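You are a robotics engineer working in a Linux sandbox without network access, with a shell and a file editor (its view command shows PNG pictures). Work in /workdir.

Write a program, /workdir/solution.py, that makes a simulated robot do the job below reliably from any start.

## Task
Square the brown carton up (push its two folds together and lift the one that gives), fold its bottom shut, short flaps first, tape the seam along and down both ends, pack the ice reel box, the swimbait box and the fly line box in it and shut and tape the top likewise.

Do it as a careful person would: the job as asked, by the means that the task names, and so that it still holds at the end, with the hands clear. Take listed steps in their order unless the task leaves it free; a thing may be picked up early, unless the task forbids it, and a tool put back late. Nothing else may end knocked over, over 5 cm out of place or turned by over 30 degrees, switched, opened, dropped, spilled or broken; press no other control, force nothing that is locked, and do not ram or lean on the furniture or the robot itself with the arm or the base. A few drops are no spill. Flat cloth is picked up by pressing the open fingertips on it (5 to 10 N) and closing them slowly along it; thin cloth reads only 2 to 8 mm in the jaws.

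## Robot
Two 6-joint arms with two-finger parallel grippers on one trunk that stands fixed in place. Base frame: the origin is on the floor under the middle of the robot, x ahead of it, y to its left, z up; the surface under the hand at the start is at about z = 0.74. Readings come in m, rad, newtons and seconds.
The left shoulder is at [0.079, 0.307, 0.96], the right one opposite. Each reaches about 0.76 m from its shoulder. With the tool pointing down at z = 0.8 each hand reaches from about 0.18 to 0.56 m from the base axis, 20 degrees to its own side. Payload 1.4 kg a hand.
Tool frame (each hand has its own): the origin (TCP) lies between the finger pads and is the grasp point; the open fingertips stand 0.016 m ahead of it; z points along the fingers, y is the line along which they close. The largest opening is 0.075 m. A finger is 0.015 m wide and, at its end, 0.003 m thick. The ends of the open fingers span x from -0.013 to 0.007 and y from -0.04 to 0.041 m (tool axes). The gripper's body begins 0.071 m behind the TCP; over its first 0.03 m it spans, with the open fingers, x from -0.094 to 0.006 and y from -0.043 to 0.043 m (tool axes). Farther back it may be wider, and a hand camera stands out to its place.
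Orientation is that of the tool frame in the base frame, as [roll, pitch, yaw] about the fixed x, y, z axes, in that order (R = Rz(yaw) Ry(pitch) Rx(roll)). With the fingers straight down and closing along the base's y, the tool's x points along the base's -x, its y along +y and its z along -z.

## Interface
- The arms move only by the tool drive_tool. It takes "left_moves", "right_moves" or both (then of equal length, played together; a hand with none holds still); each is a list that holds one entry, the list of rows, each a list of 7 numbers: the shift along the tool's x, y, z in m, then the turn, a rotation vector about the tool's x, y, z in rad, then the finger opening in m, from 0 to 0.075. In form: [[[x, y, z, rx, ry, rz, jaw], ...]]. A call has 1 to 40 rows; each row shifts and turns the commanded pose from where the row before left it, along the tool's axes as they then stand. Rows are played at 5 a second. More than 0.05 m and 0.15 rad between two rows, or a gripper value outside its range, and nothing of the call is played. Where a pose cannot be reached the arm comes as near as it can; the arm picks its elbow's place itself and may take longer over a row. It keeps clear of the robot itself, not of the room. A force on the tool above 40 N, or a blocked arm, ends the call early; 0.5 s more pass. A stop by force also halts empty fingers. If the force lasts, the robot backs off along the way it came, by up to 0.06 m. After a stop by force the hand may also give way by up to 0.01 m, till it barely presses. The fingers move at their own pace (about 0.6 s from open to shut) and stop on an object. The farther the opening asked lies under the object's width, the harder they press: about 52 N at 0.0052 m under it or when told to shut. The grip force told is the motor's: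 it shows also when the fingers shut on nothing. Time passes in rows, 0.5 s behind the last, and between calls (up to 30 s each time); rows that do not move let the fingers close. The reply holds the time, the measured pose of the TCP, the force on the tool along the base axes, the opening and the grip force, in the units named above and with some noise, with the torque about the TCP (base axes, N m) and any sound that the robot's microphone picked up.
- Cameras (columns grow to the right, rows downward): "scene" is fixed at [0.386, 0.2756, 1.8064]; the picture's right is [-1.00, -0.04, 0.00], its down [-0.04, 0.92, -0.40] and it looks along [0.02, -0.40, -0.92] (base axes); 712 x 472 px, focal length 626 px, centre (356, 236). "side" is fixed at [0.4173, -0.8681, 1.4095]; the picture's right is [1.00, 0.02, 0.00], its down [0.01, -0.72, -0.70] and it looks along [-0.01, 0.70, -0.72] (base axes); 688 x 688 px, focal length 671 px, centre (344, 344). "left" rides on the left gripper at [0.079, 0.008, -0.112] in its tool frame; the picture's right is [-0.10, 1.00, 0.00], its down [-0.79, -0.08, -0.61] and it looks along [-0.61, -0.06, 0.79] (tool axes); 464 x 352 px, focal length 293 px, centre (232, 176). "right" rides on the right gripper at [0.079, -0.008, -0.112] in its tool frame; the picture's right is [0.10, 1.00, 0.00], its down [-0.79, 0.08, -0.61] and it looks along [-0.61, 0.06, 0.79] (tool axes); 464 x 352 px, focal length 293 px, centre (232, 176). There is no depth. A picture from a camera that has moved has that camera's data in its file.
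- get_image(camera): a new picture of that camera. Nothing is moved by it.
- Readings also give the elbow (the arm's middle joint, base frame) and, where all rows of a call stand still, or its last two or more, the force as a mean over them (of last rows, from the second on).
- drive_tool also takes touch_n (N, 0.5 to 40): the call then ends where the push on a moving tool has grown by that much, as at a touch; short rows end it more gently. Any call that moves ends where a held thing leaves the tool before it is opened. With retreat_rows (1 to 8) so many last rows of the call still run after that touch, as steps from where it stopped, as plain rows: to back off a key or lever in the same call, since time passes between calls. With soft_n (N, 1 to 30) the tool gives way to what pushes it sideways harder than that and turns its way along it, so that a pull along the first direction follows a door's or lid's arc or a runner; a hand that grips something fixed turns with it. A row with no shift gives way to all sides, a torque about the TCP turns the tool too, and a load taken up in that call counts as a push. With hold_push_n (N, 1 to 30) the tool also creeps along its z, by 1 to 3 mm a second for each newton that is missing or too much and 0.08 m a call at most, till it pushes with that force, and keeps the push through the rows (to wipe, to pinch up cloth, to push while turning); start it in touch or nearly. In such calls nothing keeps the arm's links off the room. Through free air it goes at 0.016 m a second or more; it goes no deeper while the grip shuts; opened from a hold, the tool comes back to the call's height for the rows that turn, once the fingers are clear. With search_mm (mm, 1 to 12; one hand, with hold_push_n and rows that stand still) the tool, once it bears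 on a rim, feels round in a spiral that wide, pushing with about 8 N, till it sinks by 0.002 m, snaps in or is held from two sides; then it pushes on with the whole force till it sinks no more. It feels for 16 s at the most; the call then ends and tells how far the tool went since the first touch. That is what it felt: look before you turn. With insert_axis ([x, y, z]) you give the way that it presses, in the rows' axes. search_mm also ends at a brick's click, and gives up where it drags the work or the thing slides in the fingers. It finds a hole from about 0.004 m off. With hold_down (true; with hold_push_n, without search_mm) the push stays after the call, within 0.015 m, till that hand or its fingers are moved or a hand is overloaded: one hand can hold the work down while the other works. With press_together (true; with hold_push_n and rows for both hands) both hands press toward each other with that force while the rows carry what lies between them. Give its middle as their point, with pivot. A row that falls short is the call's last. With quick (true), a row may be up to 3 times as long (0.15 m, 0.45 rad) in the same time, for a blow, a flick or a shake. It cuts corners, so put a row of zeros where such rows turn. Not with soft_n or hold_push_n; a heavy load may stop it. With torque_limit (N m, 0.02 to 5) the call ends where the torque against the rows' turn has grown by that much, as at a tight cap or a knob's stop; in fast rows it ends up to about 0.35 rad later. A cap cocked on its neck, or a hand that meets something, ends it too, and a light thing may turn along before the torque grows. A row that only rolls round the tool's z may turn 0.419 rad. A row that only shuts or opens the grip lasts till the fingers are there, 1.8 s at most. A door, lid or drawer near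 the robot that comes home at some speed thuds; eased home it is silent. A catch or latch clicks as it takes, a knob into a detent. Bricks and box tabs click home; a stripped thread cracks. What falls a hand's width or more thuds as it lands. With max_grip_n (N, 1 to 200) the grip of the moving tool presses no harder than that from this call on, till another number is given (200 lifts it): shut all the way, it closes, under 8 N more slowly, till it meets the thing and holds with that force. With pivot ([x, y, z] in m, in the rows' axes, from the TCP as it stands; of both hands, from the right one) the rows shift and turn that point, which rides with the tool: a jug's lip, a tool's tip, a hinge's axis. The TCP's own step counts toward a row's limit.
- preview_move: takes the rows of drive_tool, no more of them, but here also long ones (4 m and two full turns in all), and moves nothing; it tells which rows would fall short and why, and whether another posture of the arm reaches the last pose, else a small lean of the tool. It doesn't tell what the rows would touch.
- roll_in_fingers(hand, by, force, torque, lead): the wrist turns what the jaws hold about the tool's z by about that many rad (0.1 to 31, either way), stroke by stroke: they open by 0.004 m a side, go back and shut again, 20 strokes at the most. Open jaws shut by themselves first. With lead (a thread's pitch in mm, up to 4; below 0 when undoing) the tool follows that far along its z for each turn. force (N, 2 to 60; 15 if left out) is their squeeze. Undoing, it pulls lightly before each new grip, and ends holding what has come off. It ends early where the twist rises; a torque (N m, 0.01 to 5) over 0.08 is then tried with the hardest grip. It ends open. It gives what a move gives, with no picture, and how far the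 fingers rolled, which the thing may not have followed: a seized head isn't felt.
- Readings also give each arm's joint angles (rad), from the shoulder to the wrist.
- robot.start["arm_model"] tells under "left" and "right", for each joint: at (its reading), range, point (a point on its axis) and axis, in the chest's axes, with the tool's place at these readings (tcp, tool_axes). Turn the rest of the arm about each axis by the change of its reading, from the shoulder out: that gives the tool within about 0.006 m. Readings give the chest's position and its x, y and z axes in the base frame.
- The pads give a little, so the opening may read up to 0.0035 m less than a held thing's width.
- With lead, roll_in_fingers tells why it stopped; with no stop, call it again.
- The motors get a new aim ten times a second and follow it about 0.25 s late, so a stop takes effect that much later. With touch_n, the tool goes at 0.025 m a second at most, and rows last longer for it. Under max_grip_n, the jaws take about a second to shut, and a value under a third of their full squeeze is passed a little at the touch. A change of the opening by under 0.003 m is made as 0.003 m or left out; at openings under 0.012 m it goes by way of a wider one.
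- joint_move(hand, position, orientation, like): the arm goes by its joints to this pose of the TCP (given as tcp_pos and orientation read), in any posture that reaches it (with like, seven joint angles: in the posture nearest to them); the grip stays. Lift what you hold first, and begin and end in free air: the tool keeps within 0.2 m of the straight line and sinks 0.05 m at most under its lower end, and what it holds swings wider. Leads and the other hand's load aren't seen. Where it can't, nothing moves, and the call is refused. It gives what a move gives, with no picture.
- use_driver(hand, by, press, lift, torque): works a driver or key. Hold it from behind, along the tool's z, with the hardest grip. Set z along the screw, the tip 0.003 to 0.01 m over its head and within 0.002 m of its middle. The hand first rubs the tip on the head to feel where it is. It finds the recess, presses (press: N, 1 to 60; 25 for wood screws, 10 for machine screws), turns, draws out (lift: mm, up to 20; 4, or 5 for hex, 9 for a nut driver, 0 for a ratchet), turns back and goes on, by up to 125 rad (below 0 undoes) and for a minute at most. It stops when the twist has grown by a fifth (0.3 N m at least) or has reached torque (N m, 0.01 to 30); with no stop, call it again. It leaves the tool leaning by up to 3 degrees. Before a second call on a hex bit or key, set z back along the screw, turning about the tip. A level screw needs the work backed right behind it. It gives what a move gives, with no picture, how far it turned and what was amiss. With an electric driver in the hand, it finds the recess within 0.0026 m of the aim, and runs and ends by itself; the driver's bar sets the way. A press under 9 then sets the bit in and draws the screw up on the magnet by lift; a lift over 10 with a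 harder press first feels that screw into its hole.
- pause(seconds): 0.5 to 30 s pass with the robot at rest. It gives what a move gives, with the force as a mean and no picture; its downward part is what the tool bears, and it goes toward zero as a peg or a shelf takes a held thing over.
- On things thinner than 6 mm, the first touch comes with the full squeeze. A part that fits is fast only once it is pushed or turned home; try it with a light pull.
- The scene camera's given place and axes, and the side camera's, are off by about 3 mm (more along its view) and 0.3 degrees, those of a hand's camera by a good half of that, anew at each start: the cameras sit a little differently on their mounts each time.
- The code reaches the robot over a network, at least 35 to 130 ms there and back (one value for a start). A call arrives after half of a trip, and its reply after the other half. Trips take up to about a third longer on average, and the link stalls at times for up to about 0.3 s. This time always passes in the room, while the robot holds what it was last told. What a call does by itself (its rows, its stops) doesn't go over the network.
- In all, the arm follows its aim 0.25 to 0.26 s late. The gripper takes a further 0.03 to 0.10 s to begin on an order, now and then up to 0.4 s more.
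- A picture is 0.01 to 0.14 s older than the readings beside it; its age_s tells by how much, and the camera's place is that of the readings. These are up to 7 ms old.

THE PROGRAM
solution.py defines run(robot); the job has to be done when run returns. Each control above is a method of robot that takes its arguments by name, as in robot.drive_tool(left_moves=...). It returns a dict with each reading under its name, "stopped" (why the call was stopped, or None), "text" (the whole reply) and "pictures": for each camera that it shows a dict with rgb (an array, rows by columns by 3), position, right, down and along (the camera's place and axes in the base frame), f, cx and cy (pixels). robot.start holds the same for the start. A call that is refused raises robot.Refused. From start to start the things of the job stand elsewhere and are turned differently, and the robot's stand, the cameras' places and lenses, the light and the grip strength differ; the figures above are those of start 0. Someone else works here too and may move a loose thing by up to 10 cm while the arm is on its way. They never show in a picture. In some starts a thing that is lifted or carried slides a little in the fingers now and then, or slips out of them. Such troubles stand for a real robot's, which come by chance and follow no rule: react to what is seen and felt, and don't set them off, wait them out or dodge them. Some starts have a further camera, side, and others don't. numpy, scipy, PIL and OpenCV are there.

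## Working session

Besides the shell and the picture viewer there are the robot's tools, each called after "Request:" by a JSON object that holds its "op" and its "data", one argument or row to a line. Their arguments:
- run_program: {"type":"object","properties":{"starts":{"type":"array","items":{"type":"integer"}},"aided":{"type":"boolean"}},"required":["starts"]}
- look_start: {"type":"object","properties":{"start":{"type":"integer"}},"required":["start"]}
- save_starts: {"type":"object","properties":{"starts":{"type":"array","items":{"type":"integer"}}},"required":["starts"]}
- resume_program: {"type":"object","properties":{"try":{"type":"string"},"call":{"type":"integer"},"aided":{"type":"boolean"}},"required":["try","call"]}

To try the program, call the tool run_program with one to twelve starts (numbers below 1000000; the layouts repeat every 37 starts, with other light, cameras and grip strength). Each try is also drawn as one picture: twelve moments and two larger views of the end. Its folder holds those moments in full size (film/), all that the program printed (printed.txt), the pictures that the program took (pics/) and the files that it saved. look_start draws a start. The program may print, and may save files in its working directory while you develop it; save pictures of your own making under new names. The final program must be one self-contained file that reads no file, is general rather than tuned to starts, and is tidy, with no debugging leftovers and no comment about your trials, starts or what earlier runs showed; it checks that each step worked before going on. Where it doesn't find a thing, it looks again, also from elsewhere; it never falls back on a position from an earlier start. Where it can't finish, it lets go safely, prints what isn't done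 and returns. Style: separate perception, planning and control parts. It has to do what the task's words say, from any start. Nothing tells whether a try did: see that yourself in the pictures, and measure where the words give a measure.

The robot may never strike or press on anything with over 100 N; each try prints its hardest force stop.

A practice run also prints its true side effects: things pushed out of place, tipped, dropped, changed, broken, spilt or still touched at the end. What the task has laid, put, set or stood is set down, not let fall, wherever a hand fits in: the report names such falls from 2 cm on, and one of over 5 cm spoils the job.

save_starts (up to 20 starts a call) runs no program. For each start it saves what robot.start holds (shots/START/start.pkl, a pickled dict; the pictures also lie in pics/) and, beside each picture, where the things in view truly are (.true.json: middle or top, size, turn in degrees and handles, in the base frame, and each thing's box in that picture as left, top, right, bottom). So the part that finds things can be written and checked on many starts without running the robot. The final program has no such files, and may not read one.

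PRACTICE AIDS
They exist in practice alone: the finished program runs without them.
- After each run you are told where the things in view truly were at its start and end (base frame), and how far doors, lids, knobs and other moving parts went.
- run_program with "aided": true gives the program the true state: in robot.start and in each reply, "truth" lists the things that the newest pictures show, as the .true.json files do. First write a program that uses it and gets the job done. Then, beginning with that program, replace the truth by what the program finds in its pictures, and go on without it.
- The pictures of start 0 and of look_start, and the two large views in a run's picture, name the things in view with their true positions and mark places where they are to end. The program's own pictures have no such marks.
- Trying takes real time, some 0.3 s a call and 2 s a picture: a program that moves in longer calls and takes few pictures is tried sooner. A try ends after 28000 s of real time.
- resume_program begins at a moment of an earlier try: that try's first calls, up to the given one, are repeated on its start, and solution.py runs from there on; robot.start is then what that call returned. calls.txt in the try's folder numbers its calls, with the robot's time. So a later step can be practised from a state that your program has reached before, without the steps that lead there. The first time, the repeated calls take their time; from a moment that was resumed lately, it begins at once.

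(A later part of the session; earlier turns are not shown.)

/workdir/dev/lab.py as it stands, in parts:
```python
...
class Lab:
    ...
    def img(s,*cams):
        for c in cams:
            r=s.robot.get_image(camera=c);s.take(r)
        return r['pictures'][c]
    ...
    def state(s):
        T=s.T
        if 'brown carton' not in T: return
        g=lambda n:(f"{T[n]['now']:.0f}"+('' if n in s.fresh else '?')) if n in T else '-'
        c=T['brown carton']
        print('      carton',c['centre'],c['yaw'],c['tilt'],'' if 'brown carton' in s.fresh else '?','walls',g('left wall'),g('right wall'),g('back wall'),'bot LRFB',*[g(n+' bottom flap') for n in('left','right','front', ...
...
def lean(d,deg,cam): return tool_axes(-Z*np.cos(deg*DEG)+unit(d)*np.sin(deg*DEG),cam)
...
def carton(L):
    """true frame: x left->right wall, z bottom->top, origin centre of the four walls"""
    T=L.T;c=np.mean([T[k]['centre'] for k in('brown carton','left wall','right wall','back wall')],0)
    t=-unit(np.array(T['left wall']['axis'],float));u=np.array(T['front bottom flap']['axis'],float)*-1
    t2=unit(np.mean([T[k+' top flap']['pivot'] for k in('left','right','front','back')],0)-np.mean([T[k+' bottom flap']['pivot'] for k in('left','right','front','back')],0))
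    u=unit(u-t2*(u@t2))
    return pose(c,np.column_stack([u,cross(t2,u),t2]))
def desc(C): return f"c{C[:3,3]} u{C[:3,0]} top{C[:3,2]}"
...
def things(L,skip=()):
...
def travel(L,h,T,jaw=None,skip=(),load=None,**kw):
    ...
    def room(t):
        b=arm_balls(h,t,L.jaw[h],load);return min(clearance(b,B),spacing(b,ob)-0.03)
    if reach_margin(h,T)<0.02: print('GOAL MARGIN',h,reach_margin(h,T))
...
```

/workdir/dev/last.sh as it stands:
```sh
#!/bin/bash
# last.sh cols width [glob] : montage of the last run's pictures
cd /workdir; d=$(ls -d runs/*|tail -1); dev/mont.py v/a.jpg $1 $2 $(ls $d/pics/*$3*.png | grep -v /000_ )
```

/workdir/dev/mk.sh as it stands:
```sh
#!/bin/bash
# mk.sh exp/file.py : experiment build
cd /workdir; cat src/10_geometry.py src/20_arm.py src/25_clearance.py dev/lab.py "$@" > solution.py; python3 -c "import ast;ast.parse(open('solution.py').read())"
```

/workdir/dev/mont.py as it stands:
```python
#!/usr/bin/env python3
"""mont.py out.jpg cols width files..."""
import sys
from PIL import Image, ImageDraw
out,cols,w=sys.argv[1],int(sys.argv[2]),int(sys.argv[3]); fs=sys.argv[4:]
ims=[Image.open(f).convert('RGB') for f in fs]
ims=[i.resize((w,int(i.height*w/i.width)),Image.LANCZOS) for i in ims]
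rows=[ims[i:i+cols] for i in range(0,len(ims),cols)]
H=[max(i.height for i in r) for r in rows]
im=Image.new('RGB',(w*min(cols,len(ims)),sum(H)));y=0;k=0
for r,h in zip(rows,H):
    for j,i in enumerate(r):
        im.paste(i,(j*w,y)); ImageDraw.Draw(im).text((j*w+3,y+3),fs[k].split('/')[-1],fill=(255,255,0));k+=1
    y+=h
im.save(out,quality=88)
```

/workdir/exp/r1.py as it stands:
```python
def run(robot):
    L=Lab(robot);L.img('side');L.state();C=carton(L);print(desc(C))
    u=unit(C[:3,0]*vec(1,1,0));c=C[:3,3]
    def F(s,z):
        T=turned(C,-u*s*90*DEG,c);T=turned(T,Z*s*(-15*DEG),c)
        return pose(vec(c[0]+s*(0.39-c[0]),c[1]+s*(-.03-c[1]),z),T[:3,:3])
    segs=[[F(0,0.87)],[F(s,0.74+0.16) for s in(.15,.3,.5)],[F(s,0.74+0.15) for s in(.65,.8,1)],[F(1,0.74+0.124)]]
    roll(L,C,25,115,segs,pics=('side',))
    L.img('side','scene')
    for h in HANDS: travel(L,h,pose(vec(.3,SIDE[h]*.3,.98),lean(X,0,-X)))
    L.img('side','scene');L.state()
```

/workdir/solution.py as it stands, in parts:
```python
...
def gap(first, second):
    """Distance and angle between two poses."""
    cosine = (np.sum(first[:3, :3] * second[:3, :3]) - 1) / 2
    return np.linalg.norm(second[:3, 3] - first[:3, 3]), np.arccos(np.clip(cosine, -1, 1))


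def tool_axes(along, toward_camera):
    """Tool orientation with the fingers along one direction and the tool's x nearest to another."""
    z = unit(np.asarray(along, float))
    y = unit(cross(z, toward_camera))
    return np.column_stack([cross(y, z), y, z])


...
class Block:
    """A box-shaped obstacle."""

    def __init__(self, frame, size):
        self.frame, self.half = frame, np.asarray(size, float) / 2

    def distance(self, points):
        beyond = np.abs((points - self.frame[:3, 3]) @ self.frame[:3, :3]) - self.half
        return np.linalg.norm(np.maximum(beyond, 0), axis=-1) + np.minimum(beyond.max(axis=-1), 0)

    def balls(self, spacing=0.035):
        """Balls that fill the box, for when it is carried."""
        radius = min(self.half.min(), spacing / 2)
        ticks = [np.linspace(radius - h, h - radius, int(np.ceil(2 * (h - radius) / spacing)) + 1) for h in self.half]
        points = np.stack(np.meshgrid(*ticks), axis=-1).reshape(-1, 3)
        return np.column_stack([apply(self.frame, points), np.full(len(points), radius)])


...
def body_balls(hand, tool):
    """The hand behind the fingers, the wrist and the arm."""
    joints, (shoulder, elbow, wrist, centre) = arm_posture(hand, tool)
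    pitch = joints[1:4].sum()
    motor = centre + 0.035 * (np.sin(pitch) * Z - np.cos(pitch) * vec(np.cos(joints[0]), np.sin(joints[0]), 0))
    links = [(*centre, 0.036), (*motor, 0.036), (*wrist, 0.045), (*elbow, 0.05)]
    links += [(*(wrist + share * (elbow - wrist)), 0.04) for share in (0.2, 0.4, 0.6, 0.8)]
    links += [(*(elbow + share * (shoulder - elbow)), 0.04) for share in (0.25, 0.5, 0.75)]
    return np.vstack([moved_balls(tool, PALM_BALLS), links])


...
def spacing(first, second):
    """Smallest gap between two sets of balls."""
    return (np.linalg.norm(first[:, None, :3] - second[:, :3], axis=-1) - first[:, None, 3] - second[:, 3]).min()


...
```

Request:
{"op": "resume_program", "data": {
  "try": "012_start5",
  "call": 20,
  "aided": true
}}

```text
start 5: the program crashed; ended at 38 s after 1 calls; force stops 0; side effects: none; picture: runs/017_start5/film.png
truly, at the start (base frame, m): brown carton middle [0.411, -0.037, 0.742], turned -76.0 degrees; ice reel box middle [0.404, 0.22, 0.76], turned -75.0 degrees; brown carton inside top [0.367, -0.048, 0.818], turned -76.0 degrees; swimbait box middle [0.392, 0.356, 0.755], turned 152.0 degrees; fly line box middle [0.561, 0.262, 0.757], turned 23.0 degrees; brown carton left bottom flap middle [0.32, -0.024, 0.748], turned to 0.0 degrees (shut 90.0, open 0.0); brown carton front bottom flap middle [0.325, -0.059, 0.742], turned to 0.0 degrees (shut 90.0, open 0.0); brown carton left wall middle [0.402, -0.003, 0.748], turned to 2.0 degrees (shut 90.0, open 0.0); brown carton back bottom flap middle [0.362, -0.205, 0.751], turned to 0.0 degrees (shut 90.0, open 0.0); brown carton left top flap middle [0.484, 0.018, 0.748], turned to 0.0 degrees (shut 90.0, open 0.0); brown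 carton back wall middle [0.448, -0.183, 0.751], turned to 178.0 degrees (shut 90.0, open 0.0); brown carton right bottom flap middle [0.374, -0.238, 0.744], turned to -0.0 degrees (shut 90.0, open 0.0); brown carton front top flap middle [0.497, -0.015, 0.742], turned to 0.0 degrees (shut 90.0, open 0.0); brown carton right wall middle [0.456, -0.217, 0.744], turned to 2.0 degrees (shut 90.0, open 0.0); brown carton back top flap middle [0.534, -0.161, 0.751], turned to 0.0 degrees (shut 90.0, open 0.0); brown carton right top flap middle [0.539, -0.196, 0.744], turned to -0.0 degrees (shut 90.0, open 0.0)
truly, at the end (base frame, m): brown carton middle [0.406, -0.02, 0.742], turned -75.0 degrees; ice reel box middle [0.404, 0.22, 0.76], turned -75.0 degrees; brown carton inside top [0.363, -0.032, 0.818], turned -75.0 degrees; swimbait box middle [0.392, 0.356, 0.755], turned 152.0 degrees; fly line box middle [0.561, 0.262, 0.757], turned 23.0 degrees; brown carton right wall middle [0.438, -0.134, 0.818], turned to 85.2 degrees (shut 90.0, open 0.0); brown carton right bottom flap middle [0.356, -0.156, 0.818], turned to -0.0 degrees (shut 90.0, open 0.0); brown carton right top flap middle [0.519, -0.111, 0.818], turned to -0.0 degrees (shut 90.0, open 0.0); brown carton left bottom flap middle [0.296, 0.06, 0.819], turned to 0.0 degrees (shut 90.0, open 0.0); brown carton back wall middle [0.409, -0.032, 0.895], turned to 94.8 degrees (shut 90.0, open 0.0); brown carton left wall middle [0.378, 0.082, 0.819], turned to 85.2 degrees (shut 90.0, open 0.0); brown carton back bottom flap middle [0.324, -0.055, 0.895], turned to 0.0 degrees (shut 90.0, open 0.0); brown carton back top flap middle [0.495, -0.008, 0.895], turned to 0.0 degrees (shut 90.0, open 0.0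); brown carton left top flap middle [0.46, 0.104, 0.819], turned to 1.1 degrees (shut 90.0, open 0.0); red tape gun middle [0.412, -0.398, 0.769], turned 10.0 degrees; brown carton front bottom flap middle [0.321, -0.043, 0.742], turned to 0.0 degrees (shut 90.0, open 0.0)
truly, parts that move: brown carton left bottom flap turns from 90 (shut) to 0 (open) degrees: 0 at the start, 0 to 0 on the way, 0 at the end; brown carton front bottom flap turns from 90 (shut) to 0 (open) degrees: 0 at the start, 0 to 0 on the way, 0 at the end; brown carton left wall turns from 90 (shut) to 0 (open) degrees: 2 at the start, 2 to 85.2 on the way, 85.2 at the end; brown carton back bottom flap turns from 90 (shut) to 0 (open) degrees: 0 at the start, 0 to 0 on the way, 0 at the end; brown carton left top flap turns from 90 (shut) to 0 (open) degrees: 0 at the start, 0 to 1.1 on the way, 1.1 at the end; brown carton back wall turns from 90 (shut) to 0 (open) degrees: 178 at the start, 94.8 to 178 on the way, 94.8 at the end; brown carton right bottom flap turns from 90 (shut) to 0 (open) degrees: -0 at the start, -0 to -0 on the way, -0 at the end; brown carton front top flap turns from 90 (shut) to 0 (open) degrees: 0 at the start, 0 to 0 on the way, 0 at the end
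resumed /workdir/runs/012_start5/lab.pkl
      carton [0.406, -0.02, 0.742] -75.0 0  walls 85 85 95 bot LRFB 0 -0 0 0 top 1 -0 0? 0
c[ 0.408 -0.026  0.819] u[ 0.267 -0.964 -0.   ] top[0.964 0.267 0.   ]
GOAL MARGIN left -0.43437236665406864
no path left 0.09682307454910784 -0.00847614391190861
```

```bash
cd /workdir; head -c 1500 runs/017*/printed.txt; dev/last.sh 3 450
```

```text
resumed /workdir/runs/012_start5/lab.pkl
      carton [0.406, -0.02, 0.742] -75.0 0  walls 85 85 95 bot LRFB 0 -0 0 0 top 1 -0 0? 0
c[ 0.408 -0.026  0.819] u[ 0.267 -0.964 -0.   ] top[0.964 0.267 0.   ]
GOAL MARGIN left -0.43437236665406864
no path left 0.09682307454910784 -0.00847614391190861
```

View /workdir/v/a.jpg

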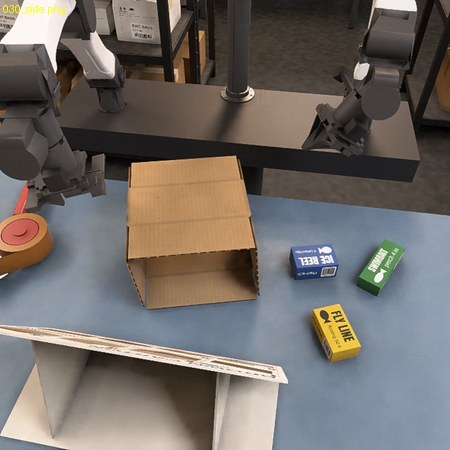

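```bash
cd /workdir; cat > src/10_geometry.py <<'EOF'
import itertools

import cv2
import numpy as np
from scipy import ndimage, optimize
from scipy.spatial.transform import Rotation

# ----------------------------------------------------------------------------------------------
# Geometry: poses are 4 x 4 matrices in the base frame (or stacks of them), lengths in m, angles in rad
# ----------------------------------------------------------------------------------------------

X, Y, Z = np.eye(3)
DEG = np.pi / 180
HANDS = ("left", "right")
SIDE = {"left": 1.0, "right": -1.0}
OTHER = {"left": "right", "right": "left"}


def vec(*values):
    return np.array(values, float)


def unit(v):
    return v / np.linalg.norm(v, axis=-1, keepdims=True)


def dot(a, b):
    return np.sum(a * b, axis=-1)


def cross(a, b):
    return a[..., [1, 2, 0]] * b[..., [2, 0, 1]] - a[..., [2, 0, 1]] * b[..., [1, 2, 0]]


def wrap(angle, period=2 * np.pi):
    return (angle + period / 2) % period - period / 2


def swung(first, second, angle):
    """The direction that lies so far from the first toward the second, which is square to it."""
    angle = np.asarray(angle)[..., None]
    return np.cos(angle) * first + np.sin(angle) * second


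def heading(direction):
    return np.arctan2(direction[..., 1], direction[..., 0])


def rot(rotvec):
    rotvec = np.asarray(rotvec, float)
    if rotvec.ndim == 1:
        return cv2.Rodrigues(rotvec)[0]
    return Rotation.from_rotvec(rotvec.reshape(-1, 3)).as_matrix().reshape(rotvec.shape + (3,))


def rotvec_of(matrix):
    return Rotation.from_matrix(matrix[:3, :3]).as_rotvec()


def pose(position=(0, 0, 0), axes=np.eye(3)):
    result = np.zeros(np.broadcast_shapes(np.shape(position)[:-1], axes.shape[:-2]) + (4, 4))
    result[..., :3, :3], result[..., :3, 3], result[..., 3, 3] = axes, position, 1
    return result


def upright(position, yaw):
    return pose(position, rot(np.asarray(yaw)[..., None] * Z))


def inverse(frame):
    axes = np.swapaxes(frame[..., :3, :3], -1, -2)
    return pose(-dot(axes, frame[..., None, :3, 3]), axes)


def apply(frame, points):
    """One point, or rows of points, carried from a frame (or from each of a stack) into its parent."""
    points = np.asarray(points, float)
    origin = frame[..., :3, 3] if points.ndim == 1 else frame[..., None, :3, 3]
    return points @ np.swapaxes(frame[..., :3, :3], -1, -2) + origin


def shifted(frame, by):
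    return pose(frame[..., :3, 3] + by, frame[..., :3, :3])


def turned(frame, rotvec, about):
    return pose(about, rot(rotvec)) @ shifted(frame, -np.asarray(about))


def between(first, second, share):
    share = np.asarray(share)[..., None]
    turn = rotvec_of(first[:3, :3].T @ second[:3, :3])
    return pose(first[:3, 3] + share * (second[:3, 3] - first[:3, 3]), first[:3, :3] @ rot(share * turn))


def gap(first, second):
    """Distance and angle between two poses."""
    cosine = (np.sum(first[..., :3, :3] * second[..., :3, :3], axis=(-1, -2)) - 1) / 2
    return np.linalg.norm(second[..., :3, 3] - first[..., :3, 3], axis=-1), np.arccos(np.clip(cosine, -1, 1))


def tool_axes(along, toward_camera):
    """Tool orientation with the fingers along one direction and the tool's x nearest to another."""
    y = unit(cross(along, toward_camera))
    z = np.broadcast_to(unit(along), y.shape)
    return np.stack([cross(y, z), y, z], axis=-1)


def placed(point, axes, at):
    """The pose with these axes that brings one of its own points to a place."""
    return pose(at - dot(axes, np.asarray(point)[..., None, :]), axes)


def grid(*ranges):
    """All combinations of the values, as one flat array for each range."""
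    return [values.ravel() for values in np.meshgrid(*ranges, indexing="ij")]


EOF
cat > src/20_arm.py <<'EOF'
# ----------------------------------------------------------------------------------------------
# The arm's kinematics
# ----------------------------------------------------------------------------------------------

ARM_BASE = {"left": vec(0.06, 0.3, 0.96), "right": vec(0.06, -0.3, 0.96)}
SHOULDER_OFFSET, UPPER_ARM, FOREARM, FOREARM_BEND, WRIST_LINK = 0.02, 0.264, 0.2522, 0.2403, 0.074
WRIST_IN_TOOL = vec(-0.044, 0, -0.1663)
TIP = vec(-0.003, 0, 0.016)
JOINT_LOW = vec(-2.58, -1.535, 0.30, -1.535, -1.535, -2.059)
JOINT_HIGH = vec(2.58, 2.059, 3.054, 1.535, 1.535, 2.059)
JOINT_STIFFNESS = vec(320, 400, 300, 15, 15, 15)


def arm_posture(hand, tool):
    """Joint angles (yaw, shoulder, elbow, wrist pitch, wrist yaw, roll) and the arm's corner points."""
    centre = apply(tool, WRIST_IN_TOOL)
    yaw = heading(centre - ARM_BASE[hand])
    out = swung(X, Y, yaw)
    along = tool[..., :3, 2]
    pitch = np.arctan2(dot(along, out), along[..., 2]) % (2 * np.pi)
    link, axis = swung(Z, out, pitch), swung(Z, out, pitch - np.pi / 2)
    wrist_yaw = np.arctan2(dot(cross(link, along), axis), dot(link, along))
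    roll = np.arctan2(dot(tool[..., :3, 1], axis), -dot(tool[..., :3, 0], axis))
    shoulder = ARM_BASE[hand] + SHOULDER_OFFSET * out
    wrist = centre - WRIST_LINK * link
    span = wrist - shoulder
    cosine = (dot(span, span) - UPPER_ARM ** 2 - FOREARM ** 2) / (2 * UPPER_ARM * FOREARM)
    bend = np.arccos(np.clip(cosine, -1, 1))
    lift = np.arctan2(dot(span, out), span[..., 2]) - np.arctan2(FOREARM * np.sin(bend),
                                                                 UPPER_ARM + FOREARM * np.cos(bend))
    elbow = shoulder + UPPER_ARM * swung(Z, out, lift)
    bend = bend + FOREARM_BEND
    joints = [yaw, lift, bend - 2 * np.maximum(cosine - 1, 0), pitch - lift - bend, wrist_yaw, roll]
    return np.stack(joints, axis=-1), (shoulder, elbow, wrist, centre)


def reach_margin(hand, tool):
    """How far the nearest joint is from its end; below zero where the pose is out of reach."""
    joints = arm_posture(hand, tool)[0]
    return np.minimum(joints - JOINT_LOW, JOINT_HIGH - joints).min(axis=-1)


def arm_forward(hand, joints):
    """Tool pose for these joint angles, with a point on each joint's axis and the axes."""
    yaw, lift, bend, wrist_pitch, wrist_yaw, roll = np.moveaxis(joints, -1, 0)
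    out = swung(X, Y, yaw)
    across = cross(Z, out)
    pitch = lift + bend + wrist_pitch
    link, axis = swung(Z, out, pitch), swung(Z, out, pitch - np.pi / 2)
    shoulder = ARM_BASE[hand] + SHOULDER_OFFSET * out
    elbow = shoulder + UPPER_ARM * swung(Z, out, lift)
    wrist = elbow + FOREARM * swung(Z, out, lift + bend - FOREARM_BEND)
    centre = wrist + WRIST_LINK * link
    along = swung(link, cross(axis, link), wrist_yaw)
    axes = tool_axes(along, swung(-axis, cross(axis, along), roll))
    points = np.stack([shoulder - SHOULDER_OFFSET * out, shoulder, elbow, wrist, centre, centre], axis=-2)
    turns = np.stack([Z + 0 * out, across, across, across, axis, along], axis=-2)
    return placed(WRIST_IN_TOOL, axes, centre), points, turns


def pressing(hand, tool, force, point=TIP):
    """The pose to command so that the soft joints hold the tool here while its point pushes with a force."""
    joints = arm_posture(hand, tool)[0]
    _, points, turns = arm_forward(hand, joints)
    torques = cross(turns, apply(tool, point) - points) @ force
    return arm_forward(hand, joints + torques / JOINT_STIFFNESS)[0]


EOF
cat > src/25_clearance.py <<'EOF'
# ----------------------------------------------------------------------------------------------
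# Planning: clearance and free paths. Arms are sets of balls, obstacles are blocks
# ----------------------------------------------------------------------------------------------

TABLE = 0.74
OPEN = 0.075
FINGER_BALLS = np.array(
    [(x, 0.002, 0.012, 0.004) for x in (-0.009, 0.001)]
    + [(x, 0.003, -0.002, 0.005) for x in (-0.018, -0.008, 0.001)]
    + [(x, 0.005, -0.02, 0.007) for x in (-0.031, -0.016, -0.001)]
    + [(x, 0.008, -0.04, 0.009) for x in (-0.05, -0.027, -0.004)]
    + [(x, 0.011, -0.064, 0.012) for x in (-0.09, -0.062, -0.034, -0.006)])
PALM_BALLS = np.array(
    [(x, y, -0.083, 0.016) for x in (-0.082, -0.044, -0.008) for y in (-0.03, 0, 0.03)]
    + [(-0.044, 0, -0.11, 0.031), (-0.044, 0, -0.14, 0.031), (-0.085, 0, -0.11, 0.018)]
    + [(x, 0, -0.123, 0.009) for x in (0, 0.02, 0.04, 0.06)] + [(0.085, 0, -0.123, 0.018)])
LINK_RADII = vec(0.036, 0.036, 0.045, 0.04, 0.04, 0.04, 0.04, 0.05, 0.04, 0.04, 0.04)


class Block:
    """A box-shaped obstacle."""

    def __init__(self, frame, size):
        self.frame, self.half = frame, np.asarray(size, float) / 2

    def distance(self, points):
        beyond = np.abs(apply(inverse(self.frame), points)) - self.half
        return np.linalg.norm(np.maximum(beyond, 0), axis=-1) + np.minimum(beyond.max(axis=-1), 0)

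    def balls(self, pitch=0.04):
        """Balls that fill the box, for when it is carried."""
        radius = min(self.half.min(), pitch / 2)
        ticks = [np.linspace(radius - h, h - radius, int(np.ceil(2 * (h - radius) / pitch)) + 1) for h in self.half]
        points = np.column_stack(grid(*ticks))
        return np.column_stack([apply(self.frame, points), np.full(len(points), radius)])


TABLE_BLOCK = Block(pose((0.6, 0, TABLE - 0.25)), (1.0, 2.4, 0.5))
TRUNK = [Block(pose((0, 0, 0.83)), (0.32, 0.88, 0.07)), Block(pose((-0.02, 0, 1.3)), (0.09, 0.09, 1.0))]


def with_radii(points, radii):
    return np.concatenate([points, np.broadcast_to(radii[:, None], points.shape[:-1] + (1,))], axis=-1)


def moved_balls(frame, balls):
    return with_radii(apply(frame, balls[:, :3]), balls[:, 3])


def finger_balls(opening):
    one = FINGER_BALLS + (0, opening / 2, 0, 0)
    return np.vstack([one, one * (1, -1, 1, 1)])


def body_balls(hand, tool):
    """The hand behind the fingers, the wrist and the arm."""
    joints, (shoulder, elbow, wrist, centre) = arm_posture(hand, tool)
    motor = centre + 0.035 * swung(Z, swung(X, Y, joints[..., 0]), joints[..., 1:4].sum(axis=-1) - np.pi / 2)
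    links = [centre, motor] + [wrist + share * (elbow - wrist) for share in np.linspace(0, 1, 6)]
    links += [elbow + share * (shoulder - elbow) for share in (0.25, 0.5, 0.75)]
    return np.concatenate([moved_balls(tool, PALM_BALLS), with_radii(np.stack(links, axis=-2), LINK_RADII)], axis=-2)


def arm_balls(hand, tool, opening, load=None):
    balls = finger_balls(opening) if load is None else np.vstack([finger_balls(opening), load])
    return np.concatenate([moved_balls(tool, balls), body_balls(hand, tool)], axis=-2)


def clearance(balls, blocks):
    gaps = [(block.distance(balls[..., :3]) - balls[..., 3]).min(axis=-1) for block in blocks]
    return np.min(gaps, axis=0) if gaps else np.ones(balls.shape[:-2])


def spacing(first, second):
    """Smallest gap between two sets of balls."""
    a, b = first[..., :3], second[..., :3]
    squares = dot(a, a)[..., None] + dot(b, b)[..., None, :] - 2 * a @ np.swapaxes(b, -1, -2)
    return (np.sqrt(np.abs(squares)) - first[..., 3, None] - second[..., None, :, 3]).min(axis=(-1, -2))


def joint_line(start, end, step=0.04):
    count = int(np.ceil(np.abs((end - start) * (1, 1, 1, 0.6, 0.5, 0.4)).max() / step)) + 1
    return np.linspace(start, end, count + 1)[1:]


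def free_path(hand, start, goal, room, wanted=0.025, attempts=1500):
    """Tool poses along a way by the joints that keeps room(tools) over the wanted clearance, or None.

    Close to either end the way may be as tight as that end is.
    """
    ends = [np.clip(arm_posture(hand, tool)[0], JOINT_LOW + 0.02, JOINT_HIGH - 0.02) for tool in (start, goal)]
    tight = [(tool, room(tool) - 0.002) for tool in (start, goal)]

    def is_open(first, second):
        line = joint_line(first, second)
        tools = arm_forward(hand, line)[0]
        need = np.min([least + 0.15 * np.maximum(gap(tools, end)[0] - 0.01, 0) for end, least in tight], axis=0)
        ahead = dot(apply(tools, WRIST_IN_TOOL) - ARM_BASE[hand], swung(X, Y, line[:, 0]))
        return np.all(room(tools) >= np.minimum(need, wanted)) and ahead.min() > 0.08

    random = np.random.default_rng(0)
    trees = [[[end]] for end in ends]
    way = ends if is_open(*ends) else None
    for attempt in range(attempts):
        if way is not None:
            break
        grown, other = trees[attempt % 2], trees[1 - attempt % 2]
        branch = grown[random.integers(len(grown))]
        step = random.normal(size=6) * (0.5, 0.5, 0.5, 1, 1, 1) - (0, 0.3, 0.2, 0, 0, 0)
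        joints = np.clip(branch[-1] + step * random.choice([0.1, 0.3, 0.6]), JOINT_LOW + 0.08, JOINT_HIGH - 0.08)
        if is_open(branch[-1], joints):
            grown.append(branch + [joints])
            for twig in sorted(other, key=lambda b: np.linalg.norm(b[-1] - joints))[:2]:
                if way is None and is_open(joints, twig[-1]):
                    way = (grown[-1] + twig[::-1])[::1 - 2 * (attempt % 2)]
    if way is None:
        return None
    path, at = [], 0
    while at < len(way) - 1:
        to = next(k for k in range(len(way) - 1, at, -1) if k == at + 1 or is_open(way[at], way[k]))
        path += list(arm_forward(hand, joint_line(way[at], way[to]))[0])
        at = to
    return path + [goal]


EOF
sed -i 's/return min(clearance(b,B),spacing(b,ob)-0.03)/return np.minimum(clearance(b,B),spacing(b,ob)-0.03)/' dev/lab.py
cat > dev/layouts.py <<'EOF'
import json,glob,numpy as np
def truth(k):
    T={}
    for f in glob.glob(f'/workdir/shots/{k}/pics/*.true.json'):
        d=json.load(open(f))
        for t in (d if isinstance(d,list) else d.get('things',d)): T[t['name'].replace('brown carton ','')]=t
    if 'brown carton' not in T:
        t=T['inside'];a=np.radians(t['yaw']);n=np.array([-np.sin(a),np.cos(a),0])
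        T['brown carton']=dict(centre=list(np.array(t['top'])*[1,1,0]+0.0455*n+[0,0,.742]),yaw=t['yaw'])
    return T
EOF
cat > dev/st1.py <<'EOF'
import sys;sys.path[:0]=['/workdir','/workdir/dev']
from solution import *
from layouts import truth
q=np.random.default_rng(0).uniform(-1,1,(5,6))*.5+(0,.3,1.8,.5,0,0)
print(np.abs(arm_posture('left',arm_forward('left',q)[0])[0]-q).max())
def sq(h,C,e,g,sgn,half,off):
    # C frame x=u,y=n,z=up ; off=(n,z)
    w=-SIDE[h]*C[:3,0];d=swung(-C[:3,1],C[:3,2],e);al=-swung(w,d,g)
    pt=np.where(sgn[:,None]>0,vec(.007,0,.016),vec(-.013,0,.016))
    return placed(pt,tool_axes(al,-sgn[:,None]*d),apply(C,(0,*off))+half*w)
e,g,s=grid(np.arange(0,181,10)*DEG,np.arange(10,56,5)*DEG,[-1,1])
def marg(h,C,off,B):
    m=[np.minimum(reach_margin(h,T),10*(clearance(arm_balls(h,T,.075),B))) for T in(sq(h,C,e,g,s,hf,off) for hf in(.10,.135))]
    return np.min(m,0).reshape(19,-1,2).max(1)
def rng(m):
    ok=np.where(m>.15)[0];return f'{ok[0]*10:3}-{ok[-1]*10:3}' if len(ok) else '   -   '
if __name__=='__main__':
  for k in range(37):
    T=truth(k);c=T['brown carton'];C=upright((*c['centre'][:2],.818),c['yaw']*DEG+np.pi*0)
    B=[TABLE_BLOCK]+TRUNK+[Block(upright(t['centre'],t['yaw']*DEG),t['size']) for n,t in T.items() if 'box' in n or 'gun' in n]
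    print(f"{k:2} {c['centre'][0]:.2f} {c['centre'][1]:+.2f} {c['yaw']:4.0f}",*[h[0]+' '+' '.join(rng(marg(h,C,(0,.02),B)[:,j]) for j in(0,1)) for h in HANDS])
  for x in(.3,.35,.4,.45,.5):
   for y,yaw in((0,-90),(-.1,-90),(-.1,-105),(-.2,-90),(-.2,-115)):
    C=upright((x,y,.865),yaw*DEG);B=[TABLE_BLOCK]+TRUNK
    print(x,y,yaw,*[h[0]+' '+' '.join(rng(marg(h,C,(0,0),B)[:,j]) for j in(0,1)) for h in HANDS])
EOF
dev/mk.sh exp/r1.py; python3 dev/st1.py
```

```text
1.2212453270876722e-15
 0 0.42 -0.24  -97 l   0- 30  10-160 r  20-100  90-100
 1 0.39 -0.16  -74 l    -     30-160 r  10- 90    -   
 2 0.33 -0.19  -59 l    -     70-170 r  20- 80    -   
 3 0.52 -0.02 -105 l   0- 80  10- 80 r  30- 40  30-140
 4 0.34 -0.23  -72 l    -     40-170 r  20- 90    -   
 5 0.41 -0.04  -76 l    -     30-150 r  10-100  20-100
 6 0.51 -0.08  -70 l    -     20-180 r   0- 70  10- 20
 7 0.31 -0.22  -47 l    -     90-110 r  30- 60    -   
 8 0.55 -0.21  -93 l   0- 40   0- 90 r  20- 80  10- 80
 9 0.48 -0.10 -111 l  20- 80  10- 80 r  40-140  30-140
10 0.49 -0.18 -111 l  30- 70  10- 70 r  20-120  30-110
11 0.39 -0.03 -102 l  20-110  20-100 r  40-150  50-150
12 0.46 -0.23  -54 l    -     20-160 r    -       -   
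13 0.28 -0.10  -73 l    -     80-160 r  20-110  90-110
14 0.37 -0.06  -92 l  30-130  30-140 r  30-120  40-120
15 0.39 -0.04  -90 l  30-130  30-140 r  20-120  30-110
16 0.50 -0.13  -78 l  20- 20  20-150 r  10- 80  10- 80
17 0.31 -0.11  -69 l    -     70-160 r  20-100    -   
18 0.49 +0.07 -106 l  20- 80  10- 80 r    -     20-170
19 0.52 -0.01  175 l    -       -    r 150-150  30-160
20 0.45 -0.04  -69 l    -     20-160 r  10- 80  10- 90
21 0.37 -0.19  -78 l    -     30-170 r  10- 90    -   
22 0.39 -0.06  -68 l    -     30-160 r  10- 90  20- 90
23 0.44 -0.10  -90 l  20- 40  20-140 r  20-110  20-100
24 0.41 -0.07  -98 l  40-120  30-120 r  30-130  40-120
25 0.33 -0.09  -71 l    -     50-160 r  20-100  90-100
26 0.41 -0.18 -101 l  20- 40  20-130 r  20-110  40-110
27 0.35 -0.18  -71 l    -     30-170 r  20- 90    -   
28 0.31 -0.01  -86 l 140-140  60-150 r  30-130  60-130
29 0.52 -0.17  -87 l   0- 30  10-160 r  10- 80  10- 80
30 0.42 -0.14  -68 l    -     30-160 r  10- 80    -   
31 0.33 -0.20  -74 l    -     50-170 r  20-100    -   
32 0.30 -0.19  -76 l    -     70-170 r  20-100    -   
33 0.41 -0.09  -74 l    -     30-160 r  10- 90  20- 90
34 0.46 -0.18  -80 l  20- 20  20-160 r  10- 80    -   
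35 0.53 -0.22 -106 l  30- 60  20- 70 r  10-100  20-100
36 0.43 -0.06  -75 l    -     30-150 r  10- 90  20- 90
0.3 0 -90 l  40-150  60-140 r  40-150  60-140
0.3 -0.1 -90 l    -     40-150 r  30-120  60-110
0.3 -0.1 -105 l  30-130  30-130 r  60-150  70-130
0.3 -0.2 -90 l    -     40-170 r  20-110    -   
0.3 -0.2 -115 l   0-120  20-120 r 100-130  70-120
0.35 0 -90 l  30-140  40-130 r  30-140  40-130
0.35 -0.1 -90 l  30- 30  20-150 r  20-110  50-110
0.35 -0.1 -105 l  20-120  20-120 r  40-140  60-130
0.35 -0.2 -90 l  20- 20  20-180 r  20-100    -   
0.35 -0.2 -115 l   0-110  10-110 r  40-130  60-120
0.4 0 -90 l  20-130  30-120 r  20-130  30-120
0.4 -0.1 -90 l  30- 40  20-140 r  20-110  30-100
0.4 -0.1 -105 l  10-110  20-100 r  30-130  50-120
0.4 -0.2 -90 l  20- 20  20-180 r  10-100  90- 90
0.4 -0.2 -115 l   0- 90  10- 90 r  30-120  50-120
0.45 0 -90 l  10-120  20-110 r  10-120  20-110
0.45 -0.1 -90 l  10- 40  20-140 r  10-100  20-100
0.45 -0.1 -105 l   0-100  10- 90 r  20-130  30-120
0.45 -0.2 -90 l   0-180  10-180 r  10- 90  20- 90
0.45 -0.2 -115 l   0- 70   0- 70 r  20-120  40-110
0.5 0 -90 l  10-110  20-100 r  10-110  20-100
0.5 -0.1 -90 l   0- 50  20-130 r  10- 90  10- 90
0.5 -0.1 -105 l   0- 80   0- 80 r  20-120  30-120
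0.5 -0.2 -90 l   0-180  10-170 r  10- 80  10- 90
0.5 -0.2 -115 l   0- 60   0- 60 r  20-120  30-110
```

```bash
cd /workdir; cat >> dev/lab.py <<'EOF'
def carton_blocks(C,lo=0.125,hi=0.125): return [Block(C@pose((0,0,(hi-lo)/2)),(.218,.155,lo+hi))]
def grips(h,C,axis,half,at):
    w=axis*(1 if axis[1]*SIDE[h]>0 else -1);fw=unit(cross(w,Z))*SIDE[h]
    e,g,s=grid(np.arange(10,171,5)*DEG,np.arange(15,76,5)*DEG,[-1,1])
    d=swung(-fw,Z,e);pt=np.where(s[:,None]>0,vec(.007,0,.016),vec(-.013,0,.016))
    return placed(pt,tool_axes(-swung(w,d,g),-s[:,None]*d),at+half*w),w,np.column_stack([e/DEG,g/DEG,s])
def carry_path(C,D,ext,n=8,lift=0.025):
    cs=np.column_stack(grid([-.11,.11],[-.078,.078],[-ext[0],ext[1]]))
    P=between(C,D,np.linspace(0,1,n+1))
    P=shifted(P,(TABLE+lift-apply(P,cs)[...,2].min(-1))[:,None]*Z)
    return np.concatenate([C[None],P,D[None]])
def plan_carry(L,C,targets,ax,ext=(.125,.125),up=0.0):
    B=things(L,('carton',));axis=unit(C[:3,ax]*vec(1,1,0));half=(.11,.0785)[ax];G={}
    for h in HANDS:
        T,w,par=grips(h,C,axis,half,C[:3,3]+up*Z)
        own=clearance(arm_balls(h,shifted(T,.012*w),.075),carton_blocks(C,*ext))>0.004
        sc=lambda T:np.minimum(reach_margin(h,T),15*clearance(arm_balls(h,T,.075),B))
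        m=np.minimum(sc(shifted(T,-.01*w)),sc(shifted(T,.03*w)));k=own&(m>.05)
        G[h]=(inverse(C)@T[k],C[:3,:3].T@w,par[k],m[k])
    best=(-9,)
    for D in targets:
        P=carry_path(C,D,ext);res={}
        for h in HANDS:
            rel,w,par,m=G[h];T=P[:,None]@shifted(rel,-.01*w);Te=D@shifted(rel,.03*w)
            m=np.minimum(m,np.minimum(reach_margin(h,T).min(0),reach_margin(h,Te)))
            top=np.argsort(-m)[:6];m2=np.minimum(m[top],15*clearance(arm_balls(h,Te[top],.075),B));i=top[m2.argmax()];res[h]=(m2.max(),rel[i],w,par[i])
        s=min(r[0] for r in res.values())
        if s>best[0]:best=(s,P,res)
    print('plan',best[0],desc(best[1][-1]),[best[2][h][3] for h in HANDS])
    return best[1:]
def do_carry(L,P,res,F=7,pics=()):
    G=lambda h,Fr,out:Fr@shifted(res[h][1],out*res[h][2])
    S=lambda h,Fr:pressing(h,G(h,Fr,0),-F*(Fr[:3,:3]@res[h][2]))
    for h in HANDS: travel(L,h,G(h,P[0],.03),.075)
    L.go(**{h:[G(h,P[0],0),S(h,P[0])] for h in HANDS},v=0.04,tag='squeezed');print(desc(carton(L)))
    if pics:L.img(*pics)
    for seg in(P[1:2],P[2:6],P[6:-1],P[-1:]):
        L.go(**{h:[S(h,Fr) for Fr in seg] for h in HANDS},v=0.06,w=0.4);print(desc(carton(L)),'want',desc(seg[-1]),L.r['left_contact_force'],L.r['right_contact_force'])
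        if pics:L.img(*pics)
    L.go(**{h:[G(h,P[-1],0),G(h,P[-1],.03)] for h in HANDS},v=0.04,tag='released');print(desc(carton(L)))
def home(L,*hs):
    for h in hs or HANDS: travel(L,h,pose(vec(.3,SIDE[h]*.33,.98),lean(X,0,-X)))
EOF
cat > exp/r1.py <<'EOF'
def run(robot):
    L=Lab(robot);L.img('side');L.state();C=carton(L);print(desc(C))
    tg=[pose((x,y,.865),rot(Z*a*DEG)@rot(X*np.pi)) for x,y,a in zip(*grid([.33,.36,.39,.42],[-.06,-.03,0],[-100,-90,-80]))]
    P,res=plan_carry(L,C,tg,0,up=0.015)
    do_carry(L,P,res,pics=('side',))
    home(L);L.img('side','scene');L.state()
EOF
dev/mk.sh exp/r1.py; cat > dev/dry.py <<'EOF'
"""dry run of an experiment up to its first drive call, from the newest saved lab state of a run"""
import sys,pickle,glob;sys.path.insert(0,'/workdir')
import solution as S,numpy as np
d=pickle.load(open(glob.glob(f'/workdir/runs/{sys.argv[1]}*/lab.pkl')[0],'rb'));keys=list(d)
k=keys[int(sys.argv[2])] if len(sys.argv)>2 else keys[-1];print('state',k[0],len(keys))
def init(s,robot):
    s.robot=robot;s.cmd,s.jaw,s.T,s.mem=pickle.loads(d[k]);s.fresh=[];s.r={'clock':0,'text':'','stopped':None,**{h+n:v for h in S.HANDS for n,v in(('_contact_force',[0,0,0]),('_finger_gap',0),('_gripper_force',0),('_moment',[0,0,0]))}}
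def go(s,left=None,right=None,lj=None,rj=None,tag=None,**kw):
    for h,p,j in(('left',left,lj),('right',right,rj)):
        if j is not None:s.jaw[h]=j
        if p is None:continue
        p=np.array(p if isinstance(p,list) else [p]);m=S.reach_margin(h,p).min();s.cmd[h]=p[-1]
        if m<0.12:print('  margin',tag,h,round(m,2),S.arm_posture(h,p[S.reach_margin(h,p).argmin()])[0])
    sp=S.spacing(*[S.arm_balls(h,s.cmd[h],s.jaw[h]) for h in S.HANDS])
    if sp<0.04:print('  spacing',tag,round(sp,3))
    return s.r
S.Lab.__init__=init;S.Lab.go=go;S.Lab.img=lambda *a:None;S.Lab.state=lambda s:None;S.Lab.at=lambda s,h:s.cmd[h];S.Lab.take=lambda *a:None;S.Lab.show=lambda *a:None;S.Lab.save=lambda *a:None
class R:
    def __getattr__(s,n): return lambda **k:{}
S.run(R())
EOF
time python3 dev/dry.py 012 | cut -c1-150 | grep -v want
```

```text
state 38.2 10
c[ 0.408 -0.026  0.819] u[ 0.267 -0.964 -0.   ] top[0.964 0.267 0.   ]
plan 0.2180640239229683 c[ 0.33  -0.03   0.865] u[ 0.174 -0.985  0.   ] top[-0. -0. -1.] [array([60., 30.,  1.]), array([15., 35., -1.])]
  margin None right 0.12 [ 0.171  0.72   0.964  1.415  0.09  -0.079]
c[ 0.408 -0.026  0.819] u[ 0.267 -0.964 -0.   ] top[0.964 0.267 0.   ]
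c[ 0.408 -0.026  0.819] u[ 0.267 -0.964 -0.   ] top[0.964 0.267 0.   ]
real	0m1.338s
user	0m1.021s
sys	0m0.211s
```

Request:
{"op": "resume_program", "data": {
  "try": "012_start5",
  "call": 20,
  "aided": true
}}

```text
start 5: the program ran to its end; ended at 67 s after 18 calls; force stops 0; side effects: none; picture: runs/018_start5/film.png
truly, at the start (base frame, m): brown carton middle [0.411, -0.037, 0.742], turned -76.0 degrees; ice reel box middle [0.404, 0.22, 0.76], turned -75.0 degrees; brown carton inside top [0.367, -0.048, 0.818], turned -76.0 degrees; swimbait box middle [0.392, 0.356, 0.755], turned 152.0 degrees; fly line box middle [0.561, 0.262, 0.757], turned 23.0 degrees; brown carton left bottom flap middle [0.32, -0.024, 0.748], turned to 0.0 degrees (shut 90.0, open 0.0); brown carton front bottom flap middle [0.325, -0.059, 0.742], turned to 0.0 degrees (shut 90.0, open 0.0); brown carton left wall middle [0.402, -0.003, 0.748], turned to 2.0 degrees (shut 90.0, open 0.0); brown carton back bottom flap middle [0.362, -0.205, 0.751], turned to 0.0 degrees (shut 90.0, open 0.0); brown carton left top flap middle [0.484, 0.018, 0.748], turned to 0.0 degrees (shut 90.0, open 0.0); brown carton back wall middle [0.448, -0.183, 0.751], turned to 178.0 degrees (shut 90.0, open 0.0); brown carton right bottom flap middle [0.374, -0.238, 0.744], turned to -0.0 degrees (shut 90.0, open 0.0); brown carton front top flap middle [0.497, -0.015, 0.742], turned to 0.0 degrees (shut 90.0, open 0.0); brown carton right wall middle [0.456, -0.217, 0.744], turned to 2.0 degrees (shut 90.0, open 0.0); brown carton back top flap middle [0.534, -0.161, 0.751], turned to 0.0 degrees (shut 90.0, open 0.0); brown carton right top flap middle [0.539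, -0.196, 0.744], turned to -0.0 degrees (shut 90.0, open 0.0)
truly, at the end (base frame, m): brown carton middle [0.293, -0.004, 0.866], turned -116.0 degrees; ice reel box middle [0.404, 0.22, 0.76], turned -75.0 degrees; brown carton inside top [0.362, -0.038, 0.911], turned -116.0 degrees; swimbait box middle [0.392, 0.356, 0.755], turned 152.0 degrees; fly line box middle [0.561, 0.262, 0.757], turned 23.0 degrees; brown carton right bottom flap middle [0.316, -0.133, 0.951], turned to 0.3 degrees (shut 90.0, open 0.0); brown carton right wall middle [0.316, -0.133, 0.866], turned to 94.3 degrees (shut 90.0, open 0.0); red tape gun middle [0.412, -0.398, 0.769], turned 10.0 degrees; brown carton right top flap middle [0.316, -0.133, 0.782], turned to -0.0 degrees (shut 90.0, open 0.0); brown carton left bottom flap middle [0.412, 0.068, 0.951], turned to 1.4 degrees (shut 90.0, open 0.0); brown carton back bottom flap middle [0.436, -0.06, 0.955], turned to 0.2 degrees (shut 90.0, open 0.0); brown carton left wall middle [0.412, 0.068, 0.866], turned to 94.3 degrees (shut 90.0, open 0.0); brown carton back wall middle [0.436, -0.06, 0.866], turned to 85.7 degrees (shut 90.0, open 0.0); brown carton front bottom flap middle [0.293, -0.004, 0.955], turned to 0.2 degrees (shut 90.0, open 0.0); brown carton left top flap middle [0.412, 0.068, 0.782], turned to 1.1 degrees (shut 90.0, open 0.0); brown carton back top flap middle [0.436, -0.06, 0.778], turned to -0.2 degrees (shut 90.0, open 0.0)
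truly, parts that move: brown carton left bottom flap turns from 90 (shut) to 0 (open) degrees: 0 at the start, 0 to 1.4 on the way, 1.4 at the end; brown carton front bottom flap turns from 90 (shut) to 0 (open) degrees: 0 at the start, 0 to 0.2 on the way, 0.2 at the end; brown carton left wall turns from 90 (shut) to 0 (open) degrees: 2 at the start, 2 to 120.4 on the way, 94.3 at the end; brown carton back bottom flap turns from 90 (shut) to 0 (open) degrees: 0 at the start, 0 to 0.2 on the way, 0.2 at the end; brown carton left top flap turns from 90 (shut) to 0 (open) degrees: 0 at the start, 0 to 1.1 on the way, 1.1 at the end; brown carton back wall turns from 90 (shut) to 0 (open) degrees: 178 at the start, 59.6 to 178 on the way, 85.7 at the end; brown carton right bottom flap turns from 90 (shut) to 0 (open) degrees: -0 at the start, -0 to 0.3 on the way, 0.3 at the end; brown carton front top flap turns from 90 (shut) to 0 (open) degrees: 0 at the start, 0 to 0.9 on the way, 0.5 at the end
resumed /workdir/runs/012_start5/lab.pkl
      carton [0.406, -0.02, 0.742] -75.0 0  walls 85 85 95 bot LRFB 0 -0 0 0 top 1 -0 0? 0
c[ 0.408 -0.026  0.819] u[ 0.267 -0.964 -0.   ] top[0.964 0.267 0.   ]
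plan 0.2180640239229683 c[ 0.33  -0.03   0.865] u[ 0.174 -0.985  0.   ] top[-0. -0. -1.] [array([60., 30.,  1.]), array([15., 35., -1.])]
squeezed t=49.1 | l p[0.368 0.097 0.835] e[ -2.2  20.2 -22.9] 7.9d F[-1.7, 6.3, -0.8] g0.0747 | r p[ 0.425 -0.145  0.839] e[12.  -6.4 -1.1] 3.1d F[0.5, -5.5, 1.1] g0.075
      carton [0.413, -0.024, 0.761] -75.0 10  walls 103 103 77 bot LRFB 0 -0 0 0 top 1 -0 0 0
c[ 0.412 -0.02   0.838] u[ 0.251 -0.953 -0.171] top[0.967 0.255 0.   ]
c[ 0.416 -0.024  0.884] u[ 0.145 -0.881 -0.45 ] top[ 0.979  0.192 -0.062] want c[ 0.408 -0.026  0.843] u[ 0.267 -0.964  0.   ] top[0.964 0.267 0.   ] [-0.3, 2.0, -0.6] [0.3, -1.7, -2.6]
c[ 0.415 -0.023  0.909] u[-0.25  -0.944 -0.217] top[ 0.645  0.005 -0.764] want c[ 0.369 -0.028  0.911] u[ 0.22  -0.975 -0.02 ] top[ 0.687  0.169 -0.707] [-0.9, 0.7, -0.7] [-0.4, -0.6, -0.4]
c[ 0.365 -0.032  0.867] u[-0.541 -0.841  0.   ] top[ 0.  0. -1.] want c[ 0.33 -0.03  0.89] u[ 0.174 -0.985  0.   ] top[ 0. -0. -1.] [-1.8, 0.1, 0.0] [0.8, -1.7, -0.2]
c[ 0.364 -0.031  0.866] u[-0.552 -0.834  0.   ] top[ 0.  0. -1.] want c[ 0.33  -0.03   0.865] u[ 0.174 -0.985  0.   ] top[-0. -0. -1.] [-0.4, 1.9, 0.4] [-1.3, -0.8, 0.7]
released t=59.5 | l p[0.331 0.122 0.873] e[ 0.1 -0.3  1. ] 0.5d F[-1.2, -0.7, -0.1] g0.0747 | r p[ 0.376 -0.169  0.886] e[1.1 0.5 1.7] 0.5d F[-0.6, 0.4, 0.6] g0.075
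      carton [0.293, -0.004, 0.866] -116.0 90  walls 94 94 86 bot LRFB 1 0 0 0 top 1 -0 0 -0
c[ 0.364 -0.032  0.866] u[-0.431 -0.902  0.   ] top[ 0.  0. -1.]
      carton [0.293, -0.004, 0.866] -116.0 90  walls 94 94 86 bot LRFB 1 0 0 0 top 1 -0 0? -0
```

```bash
cd /workdir; dev/last.sh 4 400
```

```text
(no output)
```

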